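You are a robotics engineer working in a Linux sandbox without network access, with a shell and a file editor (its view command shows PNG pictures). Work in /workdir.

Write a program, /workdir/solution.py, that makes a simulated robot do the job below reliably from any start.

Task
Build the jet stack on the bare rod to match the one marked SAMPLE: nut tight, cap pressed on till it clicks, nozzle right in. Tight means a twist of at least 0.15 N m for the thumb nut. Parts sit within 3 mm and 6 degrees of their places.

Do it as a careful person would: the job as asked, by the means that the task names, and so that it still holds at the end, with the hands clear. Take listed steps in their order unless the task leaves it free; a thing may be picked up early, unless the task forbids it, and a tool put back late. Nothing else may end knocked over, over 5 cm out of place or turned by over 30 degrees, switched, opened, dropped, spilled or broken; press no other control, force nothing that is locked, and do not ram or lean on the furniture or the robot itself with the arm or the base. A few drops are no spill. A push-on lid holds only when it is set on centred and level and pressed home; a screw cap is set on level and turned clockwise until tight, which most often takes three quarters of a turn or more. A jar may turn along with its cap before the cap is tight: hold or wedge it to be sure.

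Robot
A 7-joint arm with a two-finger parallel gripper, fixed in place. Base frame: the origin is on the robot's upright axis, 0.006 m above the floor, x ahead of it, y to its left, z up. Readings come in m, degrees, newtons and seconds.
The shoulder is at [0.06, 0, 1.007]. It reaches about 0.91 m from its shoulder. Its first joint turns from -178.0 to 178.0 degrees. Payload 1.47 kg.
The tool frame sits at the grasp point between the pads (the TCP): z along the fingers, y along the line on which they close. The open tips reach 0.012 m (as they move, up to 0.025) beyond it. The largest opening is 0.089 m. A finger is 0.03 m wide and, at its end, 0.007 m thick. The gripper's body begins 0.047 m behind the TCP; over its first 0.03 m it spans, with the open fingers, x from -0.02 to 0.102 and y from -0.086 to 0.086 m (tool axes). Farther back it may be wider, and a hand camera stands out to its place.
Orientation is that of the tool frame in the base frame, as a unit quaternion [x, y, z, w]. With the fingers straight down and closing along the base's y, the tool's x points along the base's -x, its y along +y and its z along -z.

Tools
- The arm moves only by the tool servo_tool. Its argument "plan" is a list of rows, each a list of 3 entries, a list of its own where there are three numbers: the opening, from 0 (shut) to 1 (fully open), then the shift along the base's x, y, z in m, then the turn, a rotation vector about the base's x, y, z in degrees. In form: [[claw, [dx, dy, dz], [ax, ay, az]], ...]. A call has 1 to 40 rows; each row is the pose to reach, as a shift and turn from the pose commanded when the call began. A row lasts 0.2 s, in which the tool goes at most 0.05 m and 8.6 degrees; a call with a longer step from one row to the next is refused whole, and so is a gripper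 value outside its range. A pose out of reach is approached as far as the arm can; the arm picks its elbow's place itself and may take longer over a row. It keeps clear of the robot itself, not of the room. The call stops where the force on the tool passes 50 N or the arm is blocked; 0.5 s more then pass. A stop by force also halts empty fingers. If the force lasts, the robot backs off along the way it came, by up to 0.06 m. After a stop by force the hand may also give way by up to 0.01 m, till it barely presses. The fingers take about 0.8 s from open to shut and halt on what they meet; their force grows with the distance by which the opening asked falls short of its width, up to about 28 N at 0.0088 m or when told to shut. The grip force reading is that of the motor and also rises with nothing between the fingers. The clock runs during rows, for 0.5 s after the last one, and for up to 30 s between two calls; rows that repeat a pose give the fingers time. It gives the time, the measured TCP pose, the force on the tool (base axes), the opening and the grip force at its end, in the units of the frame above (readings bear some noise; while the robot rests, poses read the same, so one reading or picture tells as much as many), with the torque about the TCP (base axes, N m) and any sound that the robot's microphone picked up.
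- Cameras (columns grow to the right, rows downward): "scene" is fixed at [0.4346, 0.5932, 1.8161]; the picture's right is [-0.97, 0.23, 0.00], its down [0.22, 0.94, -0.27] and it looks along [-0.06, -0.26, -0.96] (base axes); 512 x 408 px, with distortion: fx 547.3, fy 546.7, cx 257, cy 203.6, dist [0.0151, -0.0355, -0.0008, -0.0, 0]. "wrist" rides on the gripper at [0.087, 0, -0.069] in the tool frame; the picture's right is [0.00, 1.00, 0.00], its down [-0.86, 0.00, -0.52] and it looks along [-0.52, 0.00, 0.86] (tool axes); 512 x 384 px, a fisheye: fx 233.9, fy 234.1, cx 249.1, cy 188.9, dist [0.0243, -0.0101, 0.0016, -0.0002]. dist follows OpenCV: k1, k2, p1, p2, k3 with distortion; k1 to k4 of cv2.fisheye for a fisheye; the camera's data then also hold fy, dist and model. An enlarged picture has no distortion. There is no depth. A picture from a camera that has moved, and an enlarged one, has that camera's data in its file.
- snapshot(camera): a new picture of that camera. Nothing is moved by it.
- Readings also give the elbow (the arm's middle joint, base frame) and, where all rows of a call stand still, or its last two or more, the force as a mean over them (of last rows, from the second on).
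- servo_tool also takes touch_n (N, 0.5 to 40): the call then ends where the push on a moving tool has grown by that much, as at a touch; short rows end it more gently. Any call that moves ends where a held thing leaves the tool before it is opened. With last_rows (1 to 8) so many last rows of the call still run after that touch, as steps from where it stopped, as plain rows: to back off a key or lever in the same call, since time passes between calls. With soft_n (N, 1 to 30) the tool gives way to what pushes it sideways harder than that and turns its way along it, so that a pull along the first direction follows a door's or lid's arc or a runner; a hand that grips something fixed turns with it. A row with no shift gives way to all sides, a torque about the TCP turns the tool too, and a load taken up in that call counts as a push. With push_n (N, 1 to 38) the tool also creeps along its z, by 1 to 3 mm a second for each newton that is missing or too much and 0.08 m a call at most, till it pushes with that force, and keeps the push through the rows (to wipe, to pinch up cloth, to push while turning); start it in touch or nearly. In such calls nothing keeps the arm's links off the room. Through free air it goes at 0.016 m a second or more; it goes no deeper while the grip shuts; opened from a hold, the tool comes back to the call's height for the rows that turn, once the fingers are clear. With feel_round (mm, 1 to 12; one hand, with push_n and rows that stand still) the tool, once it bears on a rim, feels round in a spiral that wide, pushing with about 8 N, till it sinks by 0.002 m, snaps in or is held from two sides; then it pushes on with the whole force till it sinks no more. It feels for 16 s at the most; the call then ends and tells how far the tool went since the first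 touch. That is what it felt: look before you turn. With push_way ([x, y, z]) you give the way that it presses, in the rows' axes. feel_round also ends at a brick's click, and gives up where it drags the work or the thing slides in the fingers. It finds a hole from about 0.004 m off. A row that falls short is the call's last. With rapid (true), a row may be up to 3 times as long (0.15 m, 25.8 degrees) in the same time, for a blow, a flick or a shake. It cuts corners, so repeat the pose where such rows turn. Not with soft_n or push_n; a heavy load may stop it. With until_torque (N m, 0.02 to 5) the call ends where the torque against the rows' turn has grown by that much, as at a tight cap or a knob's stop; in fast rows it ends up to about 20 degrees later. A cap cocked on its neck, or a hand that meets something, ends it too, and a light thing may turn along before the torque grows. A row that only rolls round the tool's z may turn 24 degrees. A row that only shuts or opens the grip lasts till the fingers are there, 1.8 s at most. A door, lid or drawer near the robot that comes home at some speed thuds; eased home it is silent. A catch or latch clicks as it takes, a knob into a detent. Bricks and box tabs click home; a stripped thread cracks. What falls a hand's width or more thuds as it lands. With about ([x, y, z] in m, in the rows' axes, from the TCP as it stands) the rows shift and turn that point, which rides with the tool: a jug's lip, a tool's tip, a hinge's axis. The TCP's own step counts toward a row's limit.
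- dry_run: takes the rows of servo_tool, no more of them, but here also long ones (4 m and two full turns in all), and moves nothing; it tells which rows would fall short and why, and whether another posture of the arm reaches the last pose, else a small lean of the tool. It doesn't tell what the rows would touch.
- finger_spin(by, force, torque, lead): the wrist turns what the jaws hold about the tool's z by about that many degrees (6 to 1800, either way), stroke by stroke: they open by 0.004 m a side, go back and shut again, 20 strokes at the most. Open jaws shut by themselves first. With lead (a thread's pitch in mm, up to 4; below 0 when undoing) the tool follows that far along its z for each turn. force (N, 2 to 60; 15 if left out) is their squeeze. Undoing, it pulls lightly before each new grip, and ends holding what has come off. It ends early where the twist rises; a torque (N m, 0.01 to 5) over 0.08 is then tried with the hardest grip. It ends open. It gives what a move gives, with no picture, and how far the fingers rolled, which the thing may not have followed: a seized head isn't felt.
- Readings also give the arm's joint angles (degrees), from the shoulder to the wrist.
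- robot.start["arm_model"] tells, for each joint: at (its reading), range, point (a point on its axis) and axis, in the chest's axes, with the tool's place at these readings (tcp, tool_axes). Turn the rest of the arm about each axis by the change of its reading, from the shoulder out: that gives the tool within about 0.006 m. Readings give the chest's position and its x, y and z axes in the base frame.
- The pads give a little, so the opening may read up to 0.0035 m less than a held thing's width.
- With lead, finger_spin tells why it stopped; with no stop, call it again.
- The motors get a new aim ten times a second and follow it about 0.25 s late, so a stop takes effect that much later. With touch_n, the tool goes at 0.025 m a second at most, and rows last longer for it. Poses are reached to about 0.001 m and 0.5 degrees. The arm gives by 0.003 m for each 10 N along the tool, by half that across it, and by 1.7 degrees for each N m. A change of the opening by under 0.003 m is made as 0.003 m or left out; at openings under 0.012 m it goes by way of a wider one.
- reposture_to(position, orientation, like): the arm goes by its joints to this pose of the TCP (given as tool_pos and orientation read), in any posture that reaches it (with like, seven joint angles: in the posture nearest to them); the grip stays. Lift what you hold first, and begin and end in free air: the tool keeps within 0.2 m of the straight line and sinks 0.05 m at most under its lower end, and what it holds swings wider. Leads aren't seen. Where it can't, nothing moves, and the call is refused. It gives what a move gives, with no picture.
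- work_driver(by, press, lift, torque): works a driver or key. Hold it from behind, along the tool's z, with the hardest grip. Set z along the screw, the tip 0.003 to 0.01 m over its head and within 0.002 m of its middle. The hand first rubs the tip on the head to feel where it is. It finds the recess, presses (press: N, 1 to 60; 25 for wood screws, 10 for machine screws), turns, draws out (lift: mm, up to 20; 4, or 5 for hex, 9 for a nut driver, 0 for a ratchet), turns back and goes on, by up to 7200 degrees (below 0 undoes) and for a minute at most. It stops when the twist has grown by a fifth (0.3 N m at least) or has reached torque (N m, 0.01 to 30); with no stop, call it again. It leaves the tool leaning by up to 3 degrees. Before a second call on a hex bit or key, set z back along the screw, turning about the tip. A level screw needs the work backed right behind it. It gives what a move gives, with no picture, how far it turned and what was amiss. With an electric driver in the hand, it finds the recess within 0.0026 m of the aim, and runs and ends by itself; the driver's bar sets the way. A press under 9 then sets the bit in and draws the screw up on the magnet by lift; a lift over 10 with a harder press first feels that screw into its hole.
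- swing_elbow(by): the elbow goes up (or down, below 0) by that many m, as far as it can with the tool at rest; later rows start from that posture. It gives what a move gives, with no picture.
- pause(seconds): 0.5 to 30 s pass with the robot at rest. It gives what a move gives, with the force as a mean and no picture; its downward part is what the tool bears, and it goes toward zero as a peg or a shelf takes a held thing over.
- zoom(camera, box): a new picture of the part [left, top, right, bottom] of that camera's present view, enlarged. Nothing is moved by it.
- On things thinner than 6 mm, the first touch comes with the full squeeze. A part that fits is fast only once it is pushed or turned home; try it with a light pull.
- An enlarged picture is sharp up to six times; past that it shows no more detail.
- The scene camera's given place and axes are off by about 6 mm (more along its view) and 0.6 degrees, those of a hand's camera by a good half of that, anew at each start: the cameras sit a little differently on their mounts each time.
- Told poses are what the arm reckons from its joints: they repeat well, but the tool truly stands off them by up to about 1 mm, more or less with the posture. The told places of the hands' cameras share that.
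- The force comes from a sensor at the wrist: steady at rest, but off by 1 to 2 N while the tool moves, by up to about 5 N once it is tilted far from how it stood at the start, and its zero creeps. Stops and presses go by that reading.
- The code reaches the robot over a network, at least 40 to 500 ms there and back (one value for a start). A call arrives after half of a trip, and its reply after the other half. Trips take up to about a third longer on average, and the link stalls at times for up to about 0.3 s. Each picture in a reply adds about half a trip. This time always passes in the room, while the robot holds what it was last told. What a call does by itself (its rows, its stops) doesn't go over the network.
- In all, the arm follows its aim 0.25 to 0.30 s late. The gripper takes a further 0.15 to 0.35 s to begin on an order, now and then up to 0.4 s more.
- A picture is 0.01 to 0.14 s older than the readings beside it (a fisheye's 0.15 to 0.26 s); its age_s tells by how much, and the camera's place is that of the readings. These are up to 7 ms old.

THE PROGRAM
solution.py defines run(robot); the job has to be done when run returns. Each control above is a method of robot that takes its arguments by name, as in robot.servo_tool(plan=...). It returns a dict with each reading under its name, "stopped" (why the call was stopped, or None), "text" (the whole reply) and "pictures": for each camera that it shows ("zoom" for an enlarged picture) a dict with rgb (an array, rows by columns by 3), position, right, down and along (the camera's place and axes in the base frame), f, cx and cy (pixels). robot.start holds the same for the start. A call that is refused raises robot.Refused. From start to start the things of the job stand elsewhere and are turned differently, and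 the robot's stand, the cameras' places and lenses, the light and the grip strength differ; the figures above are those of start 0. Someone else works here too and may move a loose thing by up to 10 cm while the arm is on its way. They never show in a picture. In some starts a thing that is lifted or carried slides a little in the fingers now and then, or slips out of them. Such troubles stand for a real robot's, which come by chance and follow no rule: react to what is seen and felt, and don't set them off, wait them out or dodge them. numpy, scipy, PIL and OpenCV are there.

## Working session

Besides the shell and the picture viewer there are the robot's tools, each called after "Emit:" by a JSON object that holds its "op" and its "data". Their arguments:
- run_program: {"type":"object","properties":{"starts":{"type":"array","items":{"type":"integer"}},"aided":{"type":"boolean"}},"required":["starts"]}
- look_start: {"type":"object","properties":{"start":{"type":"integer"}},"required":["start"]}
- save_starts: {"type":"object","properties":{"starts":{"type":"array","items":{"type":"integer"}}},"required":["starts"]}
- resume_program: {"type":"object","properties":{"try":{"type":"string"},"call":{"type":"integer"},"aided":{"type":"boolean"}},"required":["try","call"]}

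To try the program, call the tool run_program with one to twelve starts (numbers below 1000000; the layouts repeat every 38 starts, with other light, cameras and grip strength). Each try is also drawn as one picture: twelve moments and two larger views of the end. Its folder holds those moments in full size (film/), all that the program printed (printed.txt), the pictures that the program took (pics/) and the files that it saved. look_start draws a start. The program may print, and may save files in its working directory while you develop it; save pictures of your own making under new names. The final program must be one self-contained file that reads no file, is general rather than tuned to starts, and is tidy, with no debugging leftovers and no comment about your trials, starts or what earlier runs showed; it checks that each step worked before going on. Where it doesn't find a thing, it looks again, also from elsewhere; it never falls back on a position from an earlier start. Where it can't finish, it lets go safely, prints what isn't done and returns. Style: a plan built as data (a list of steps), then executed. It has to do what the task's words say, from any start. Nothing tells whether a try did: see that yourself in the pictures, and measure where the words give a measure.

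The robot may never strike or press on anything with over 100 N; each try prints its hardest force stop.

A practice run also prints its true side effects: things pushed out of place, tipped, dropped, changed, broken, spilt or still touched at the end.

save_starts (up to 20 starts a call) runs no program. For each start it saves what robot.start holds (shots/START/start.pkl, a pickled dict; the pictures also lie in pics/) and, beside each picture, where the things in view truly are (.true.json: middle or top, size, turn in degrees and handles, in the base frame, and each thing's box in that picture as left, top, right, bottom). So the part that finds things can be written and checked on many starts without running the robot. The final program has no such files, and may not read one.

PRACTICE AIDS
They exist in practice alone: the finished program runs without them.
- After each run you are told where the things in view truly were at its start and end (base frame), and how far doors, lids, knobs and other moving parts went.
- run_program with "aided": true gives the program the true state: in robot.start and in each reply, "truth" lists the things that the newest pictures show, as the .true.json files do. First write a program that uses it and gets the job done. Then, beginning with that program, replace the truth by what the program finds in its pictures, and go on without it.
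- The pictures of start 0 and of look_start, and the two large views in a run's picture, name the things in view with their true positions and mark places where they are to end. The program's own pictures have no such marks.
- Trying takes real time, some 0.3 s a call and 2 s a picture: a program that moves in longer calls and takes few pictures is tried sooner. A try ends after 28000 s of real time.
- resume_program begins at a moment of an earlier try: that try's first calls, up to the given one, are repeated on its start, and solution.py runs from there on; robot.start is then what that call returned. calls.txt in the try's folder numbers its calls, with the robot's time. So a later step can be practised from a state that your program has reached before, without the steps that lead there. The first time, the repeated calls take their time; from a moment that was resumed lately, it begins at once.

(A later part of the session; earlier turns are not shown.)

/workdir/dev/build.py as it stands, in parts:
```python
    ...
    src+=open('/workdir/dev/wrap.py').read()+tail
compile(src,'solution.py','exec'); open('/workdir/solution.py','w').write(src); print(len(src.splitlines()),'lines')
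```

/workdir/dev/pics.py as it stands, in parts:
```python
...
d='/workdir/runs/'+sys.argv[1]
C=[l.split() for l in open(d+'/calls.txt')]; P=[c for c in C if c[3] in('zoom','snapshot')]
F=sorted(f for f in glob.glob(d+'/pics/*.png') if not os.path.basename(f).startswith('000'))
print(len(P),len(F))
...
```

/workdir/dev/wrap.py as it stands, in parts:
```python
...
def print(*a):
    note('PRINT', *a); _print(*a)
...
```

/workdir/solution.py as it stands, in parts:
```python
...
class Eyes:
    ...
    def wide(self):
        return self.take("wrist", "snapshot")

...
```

```bash
cd /workdir && sed -n 1,140p solution.py; echo ......; tail -150 solution.py
```

```text
"""Builds the jet stack on the bare rod so that it matches the sample.

Lengths are in metres and angles in degrees, except for the drawings of the
parts and of the hand, which are in millimetres.
"""
import re
from collections.abc import Callable
from contextlib import contextmanager, suppress
from dataclasses import dataclass
from functools import lru_cache
from itertools import groupby, product

import cv2
import numpy as np
from scipy.optimize import least_squares
from scipy.sparse.csgraph import dijkstra
from scipy.spatial.transform import Rotation

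MM = 1e-3
X, Y, Z = np.eye(3)


class Trouble(Exception):
    """A step did not work, and may be tried again."""


class Slipped(Trouble):
    """The held part has left the fingers."""


class Lost(Trouble):
    """A part is nowhere to be seen, so there is no use in trying again."""


# ---------------------------------------------------------------- geometry

def unit(v):
    v = np.asarray(v, float)
    return v / (np.linalg.norm(v, axis=-1, keepdims=True) + 1e-15)


def turn(axis, degrees):
    return Rotation.from_rotvec(unit(axis) * np.radians(degrees)).as_matrix()


def rotvec(matrix):
    return Rotation.from_matrix(matrix).as_rotvec(degrees=True)


def angle(a, b):
    return np.degrees(np.arccos(np.clip(unit(a) @ unit(b), -1, 1)))


def swing(a, b):
    """The least turn that takes direction a to direction b."""
    return turn(np.cross(a, b), angle(a, b))


def heading(v):
    return np.degrees(np.arctan2(v[1], v[0]))


def flat(v):
    return np.asarray(v, float) * (1, 1, 0)


def apart(a, b):
    """Distance as seen from above."""
    return np.linalg.norm(flat(a - b), axis=-1)


class Pose:
    """A place p and axes R. pose @ other chains poses, pose(points) maps points."""

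    def __init__(self, p=(0, 0, 0), R=np.eye(3)):
        self.p, self.R = np.array(p, float), np.array(R, float)

    def __call__(self, points):
        return np.asarray(points) @ self.R.T + self.p

    def __matmul__(self, other):
        return Pose(self(other.p), self.R @ other.R)

    def __add__(self, shift):
        return Pose(self.p + shift, self.R)

    @property
    def inv(self):
        return Pose(-self.p @ self.R, self.R.T)

    @property
    def axis(self):
        return self.R[:, 2]

    def nudged(self, twist):
        """Shifted by twist[:3] and turned in place by twist[3:] (radians)."""
        return Pose(self.p + twist[:3], Rotation.from_rotvec(twist[3:]).as_matrix() @ self.R)

    def twist_to(self, other):
        return np.r_[other.p - self.p, np.radians(rotvec(other.R @ self.R.T))]


def upright(pose):
    return Pose(pose.p, swing(pose.axis, Z) @ pose.R)


# ---------------------------------------------------------------- shapes

class Body:
    """A section (radius, height) swept round an axis: round, or with flat sides."""
    CELL = 0.1 * MM

    def __init__(self, section, sides=0, pose=Pose()):
        self.section, self.sides, self.pose = np.array(section, float) * MM, sides, pose
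        cells = np.round(self.section / self.CELL).astype(np.int32) + (0, 4)
        solid = np.zeros(cells.max(0)[::-1] + 4, np.uint8)
        cv2.fillPoly(solid, [cells], 1)
        self.solid = cv2.erode(solid, np.ones((5, 5), np.uint8)) > 0

    def outline(self, a):
        """Points of the cross-section of radius 1 at the angles a, and its direction there."""
        face, scale = a, np.ones_like(a)
        if self.sides:
            step = 2 * np.pi / self.sides
            face = np.round(a / step) * step
            scale = 1 / np.cos(a - face)
        return (np.c_[scale * np.cos(a), scale * np.sin(a), 0 * a],
                np.c_[-np.sin(face), np.cos(face), 0 * a])

    def contains(self, points):
        x, y, z = np.moveaxis(self.pose.inv(points), -1, 0)
        r = np.hypot(x, y)
        if self.sides:
            step = 2 * np.pi / self.sides
            r = r * np.cos((np.arctan2(y, x) + step / 2) % step - step / 2)
        rows, cols = self.solid.shape
        return self.solid[np.clip(z / self.CELL + 4.5, 0, rows - 1).astype(int),
                          np.minimum(r / self.CELL + 0.5, cols - 1).astype(int)]

    def edges(self, eye, gap):
......

    def put_on(self, part):
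        """Brings a part to its seat, unless it is there already."""
        arm, room = self.arm, self.room
        room.built = PARTS[:PARTS.index(part)]
        self.locate(part)
        if is_seated(room.loose[part], room.seat(part), part.proud + 2 * MM):
            del room.loose[part]
        else:
            self.fetch(part)
            self.bring_to_stand()
            arm.heard.clear()
            with self.way_back():
                self.sight_stand()
                self.check_hold()
                if not suits(room, self.held, leeway=3.5 * MM):
                    raise Trouble(f"the {part.name} has shifted in the fingers")
                self.work_home(room.seat(part))
                arm.ease_off(room.seat(part).axis)
                self.let_go()
            arm.glide(arm.pose + arm.pose.axis * -0.06, 0.06)
            self.check_seat(part, part.proud, 2 * MM)
        room.built.append(part)

    def hover(self, height, opening, aim):
        """Brings the upright hand over the rod. Gives the pose that has the fingertips at height."""
        reach = Z * (height + finger_reach(opening))
        tools = [Pose(self.room.stand(reach), hand_axes(yaw, 0)) for yaw in range(0, 360, 15)]
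        ways = [Way(0, [tool + Z * 0.04, tool]) for tool in tools]
        way = self.begin(roomy(self.arm, self.room, ways, hand_points(opening), (STAND,)), opening, aim)
        self.sight_stand()
        return Pose(self.room.stand(self.room.sighting(reach)), way.poses[1].R)

    def tighten_nut(self):
        arm = self.arm
        nut = self.find_on_stand(NUT)
        if not nut:
            raise Trouble("the thumb nut is not seen on the rod")
        tool = self.hover(nut.p[2] - self.room.level + 5 * MM, 2 * NUT.radius + PLAY, "get at the thumb nut")
        with self.way_back():
            arm.lower(tool, slow=0.01)
            for _ in range(5):
                stopped = arm.work("finger_spin", by=1800, force=15, torque=self.TWIST, lead=1.0) or ""
                arm.opening = arm.width
                if stopped:
                    break
        arm.glide(arm.pose + Z * 0.06, 0.06)
        self.check_seat(NUT, 0, 1.5 * MM)
        twists = [self.TWIST] * ("torque asked for" in stopped) + re.findall(r"([\d.]+) N m", stopped)
        if not any(float(twist) >= self.TIGHT for twist in twists):
            raise Trouble(f"the thumb nut has not taken the full twist ({stopped})")

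    def press(self, tool, out, is_home):
        """Presses with the shut fingers against the direction out, harder and harder till is_home()."""
        arm = self.arm
        if not arm.feed(tool + out * -6 * MM, out, slow=0.018):
            raise Trouble("there is nothing to press")
        for force in (8, 16, 24, 32, 38, 38):
            stopped = arm.work("servo_tool", plan=arm.rows([arm.pose] * 6), push_n=force, push_way=(-out).tolist())
            if stopped or is_home():
                break
        home, unsprung = is_home(), arm.pose + out * (0.015 + force * 0.8 * MM)
        arm.work("servo_tool", plan=arm.rows(arm.line(unsprung, 0.02)))
        return home

    def press_cap(self):
        tool = self.hover(CAP.seat + CAP.height, 0, "get over the cold cap")
        with self.way_back():
            if not self.press(tool, Z, lambda: self.arm.heard):
                raise Trouble("the cold cap has not clicked")
        self.arm.glide(tool + Z * 0.045, 0.06)
        self.check_seat(CAP, 0, 2 * MM)

    def press_nozzle(self):
        arm, room = self.arm, self.room
        out = room.stand.R[:, 0]
        tail = room.seat(NOZZLE)(Z * NOZZLE.height)
        tool = Pose(tail + out * PAD + Z * (finger_reach(0) - 11 * MM), hand_axes(heading(-out), 0))
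        ways = [Way(0, [tool + (out * 0.02 + Z * 0.04), tool + out * 0.02, tool])]
        way = self.begin(roomy(arm, room, ways, hand_points(0), (STAND,)), 0, "get behind the ejector nozzle")
        with self.way_back():
            if arm.glide(way.poses[1], 0.025, touch_n=3):
                arm.fail("the hand met something")
            if not self.press(tool, out, lambda: (arm.pose.p - tool.p) @ out < 1.4 * MM):
                raise Trouble("the ejector nozzle does not go right in")
        arm.glide(way.poses[0], 0.06)
        self.check_seat(NOZZLE, 0, 2 * MM)

    def stand_clear(self):
        self.look_at(self.room.stand(Z * 0.09), heading(self.room.back) + 45, 15, 45, 0.33)


# ---------------------------------------------------------------- the plan

@dataclass
class Step:
    aim: str
    action: Callable
    arguments: tuple = ()
    attempts: int = 3
    builds_on: "Step" = None    # gone over again before another attempt, as a trouble may have undone it


def placing(part):
    return Step(f"put the {part.name} in its place", Fitter.put_on, (part,), attempts=12)


PLAN = [
    Step("find the bare stand and the sample", Fitter.find_stands),
    Step("measure the stand", Fitter.measure_stands),
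    *map(placing, STACK),
    placing(NUT),
    Step("tighten the thumb nut", Fitter.tighten_nut, builds_on=placing(NUT)),
    placing(CAP),
    Step("press the cold cap on till it clicks", Fitter.press_cap, builds_on=placing(CAP)),
    placing(NOZZLE),
    Step("push the ejector nozzle right in", Fitter.press_nozzle, builds_on=placing(NOZZLE)),
    Step("take the hand clear", Fitter.stand_clear),
]


def carry_out(fitter, step):
    """Tells whether the step worked within its attempts."""
    for attempt in range(step.attempts):
        if attempt and step.builds_on and not carry_out(fitter, step.builds_on):
            break
        try:
            step.action(fitter, *step.arguments)
            return True
        except Trouble as trouble:
            print(f"Could not {step.aim}: {trouble}")
            if isinstance(trouble, Lost):
                break
        for _ in range(3):
            with suppress(Trouble):
                fitter.recover()
                break
    return False


def run(robot):
    fitter = Fitter(robot)
    for number, step in enumerate(PLAN):
        if not carry_out(fitter, step):
            print("Not done: " + "; ".join(left.aim for left in PLAN[number:]))
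            if fitter.room:
                with suppress(Trouble):
                    fitter.stand_clear()
            return
    print("The stack is built: nut tight, cap clicked on, nozzle right in.")
```

```bash
cd /workdir && python - <<'E'
import glob,cv2,numpy as np,os
ims=[]
for d in sorted(glob.glob('runs/050_start*')):
    C=[l.split() for l in open(d+'/calls.txt')]
    P=[c for c in C if c[3] in('zoom','snapshot')]
    F=sorted(f for f in glob.glob(d+'/pics/*.png') if not os.path.basename(f).startswith('000'))
    sp=[int(c[0]) for c in C if c[3]=='finger_spin']
    nxt=[(c,f) for c,f in zip(P,F) if int(c[0])>sp[-1]][:3]
    print(d,len(P),len(F),sp,[c[0] for c,_ in nxt], open(d+'/solution.py').read()==open('solution.py').read())
    for c,f in nxt[:2]:
        im=cv2.resize(cv2.imread(f),(256,256),interpolation=cv2.INTER_AREA)[::-1,::-1].copy()
        cv2.putText(im,d[-3:]+' c'+c[0],(4,20),0,.6,(0,255,255),2); ims.append(im)
cv2.imwrite('view/nuts050.png',np.vstack([np.hstack(ims[i:i+6]) for i in range(0,len(ims),6)]))
E
grep -n "TWIST\|TIGHT" solution.py | head -3
```

```text
runs/050_start110 92 92 [268, 269, 270] ['273', '276', '282'] True
runs/050_start111 104 104 [295, 296, 297] ['300', '303', '306'] True
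runs/050_start112 93 93 [269, 270, 271] ['274', '277', '283'] True
runs/050_start113 100 100 [287, 288, 289] ['292', '295', '301'] True
runs/050_start114 100 100 [285, 286, 287] ['290', '294', '300'] True
runs/050_start115 109 109 [302, 303, 304] ['307', '310', '316'] True
runs/050_start116 93 93 [267, 268, 269] ['272', '275', '281'] True
runs/050_start117 98 98 [291, 292, 293] ['296', '299', '305'] True
runs/050_start118 95 95 [270, 271, 272] ['275', '278', '284'] True
runs/050_start119 127 127 [371, 372, 373] ['376', '379', '385'] True
runs/050_start120 141 141 [429, 430, 431] ['434', '437', '443'] True
runs/050_start121 94 94 [272, 273, 274] ['277', '281', '287'] True
1628:    TIGHT = 0.18        # N m, with a margin over the 0.15 that is asked
1629:    TWIST = 0.22        # N m, at which the tightening ends
1738:                stopped = arm.work("finger_spin", by=1800, force=15, torque=self.TWIST, lead=1.0) or ""
```

View /workdir/view/nuts050.png

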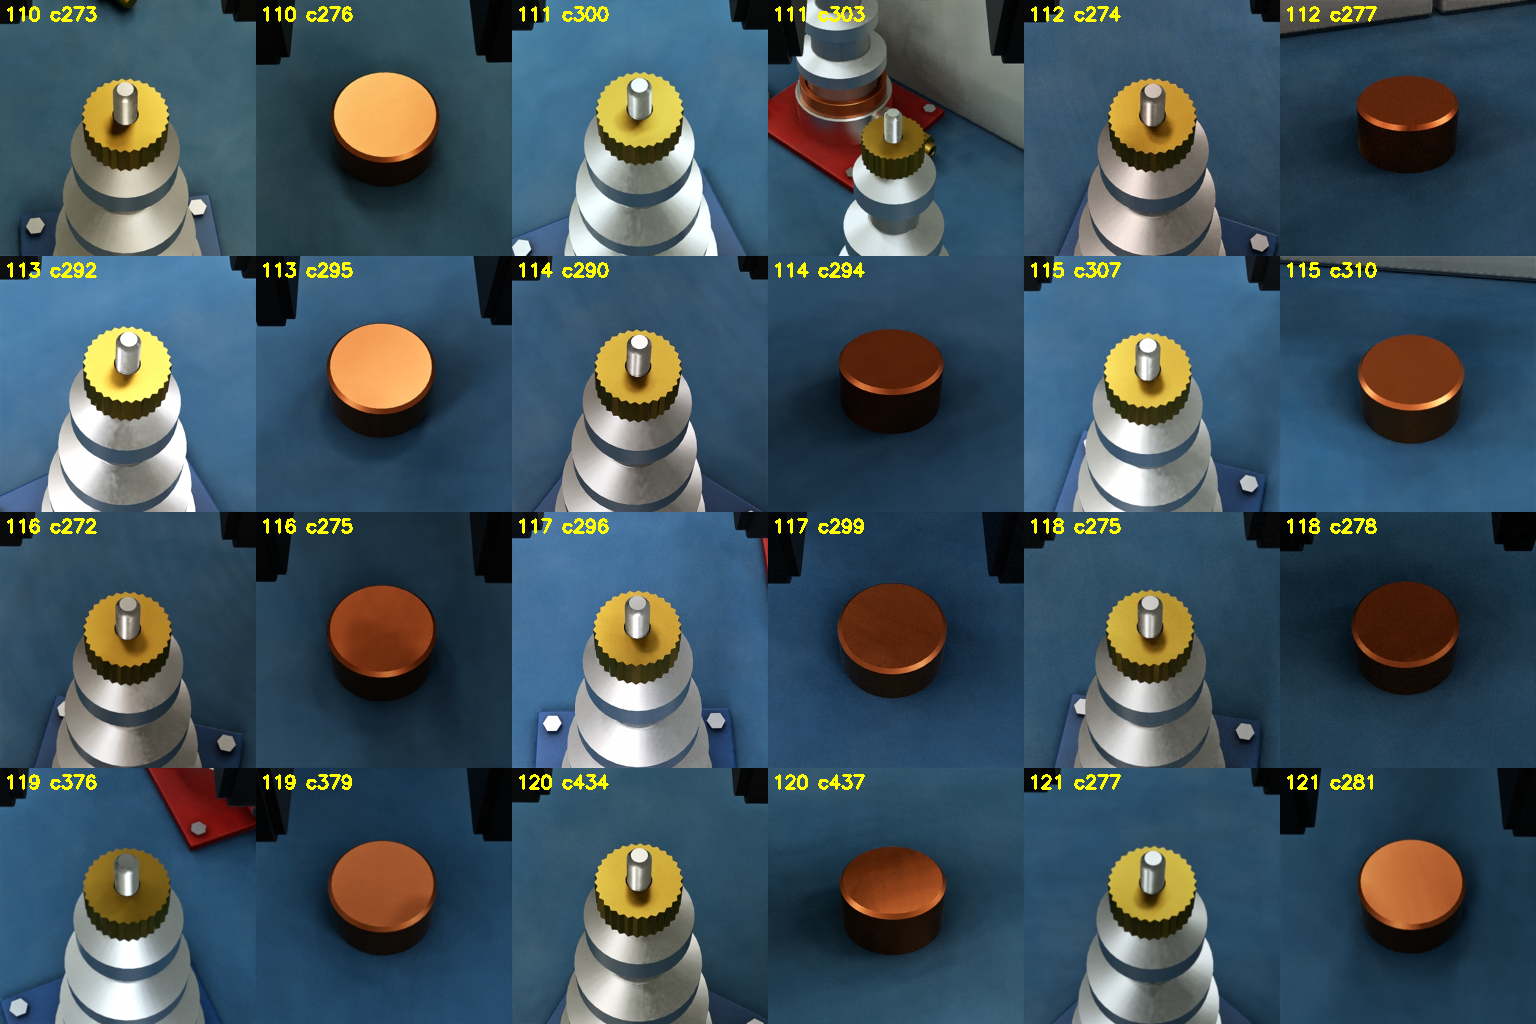

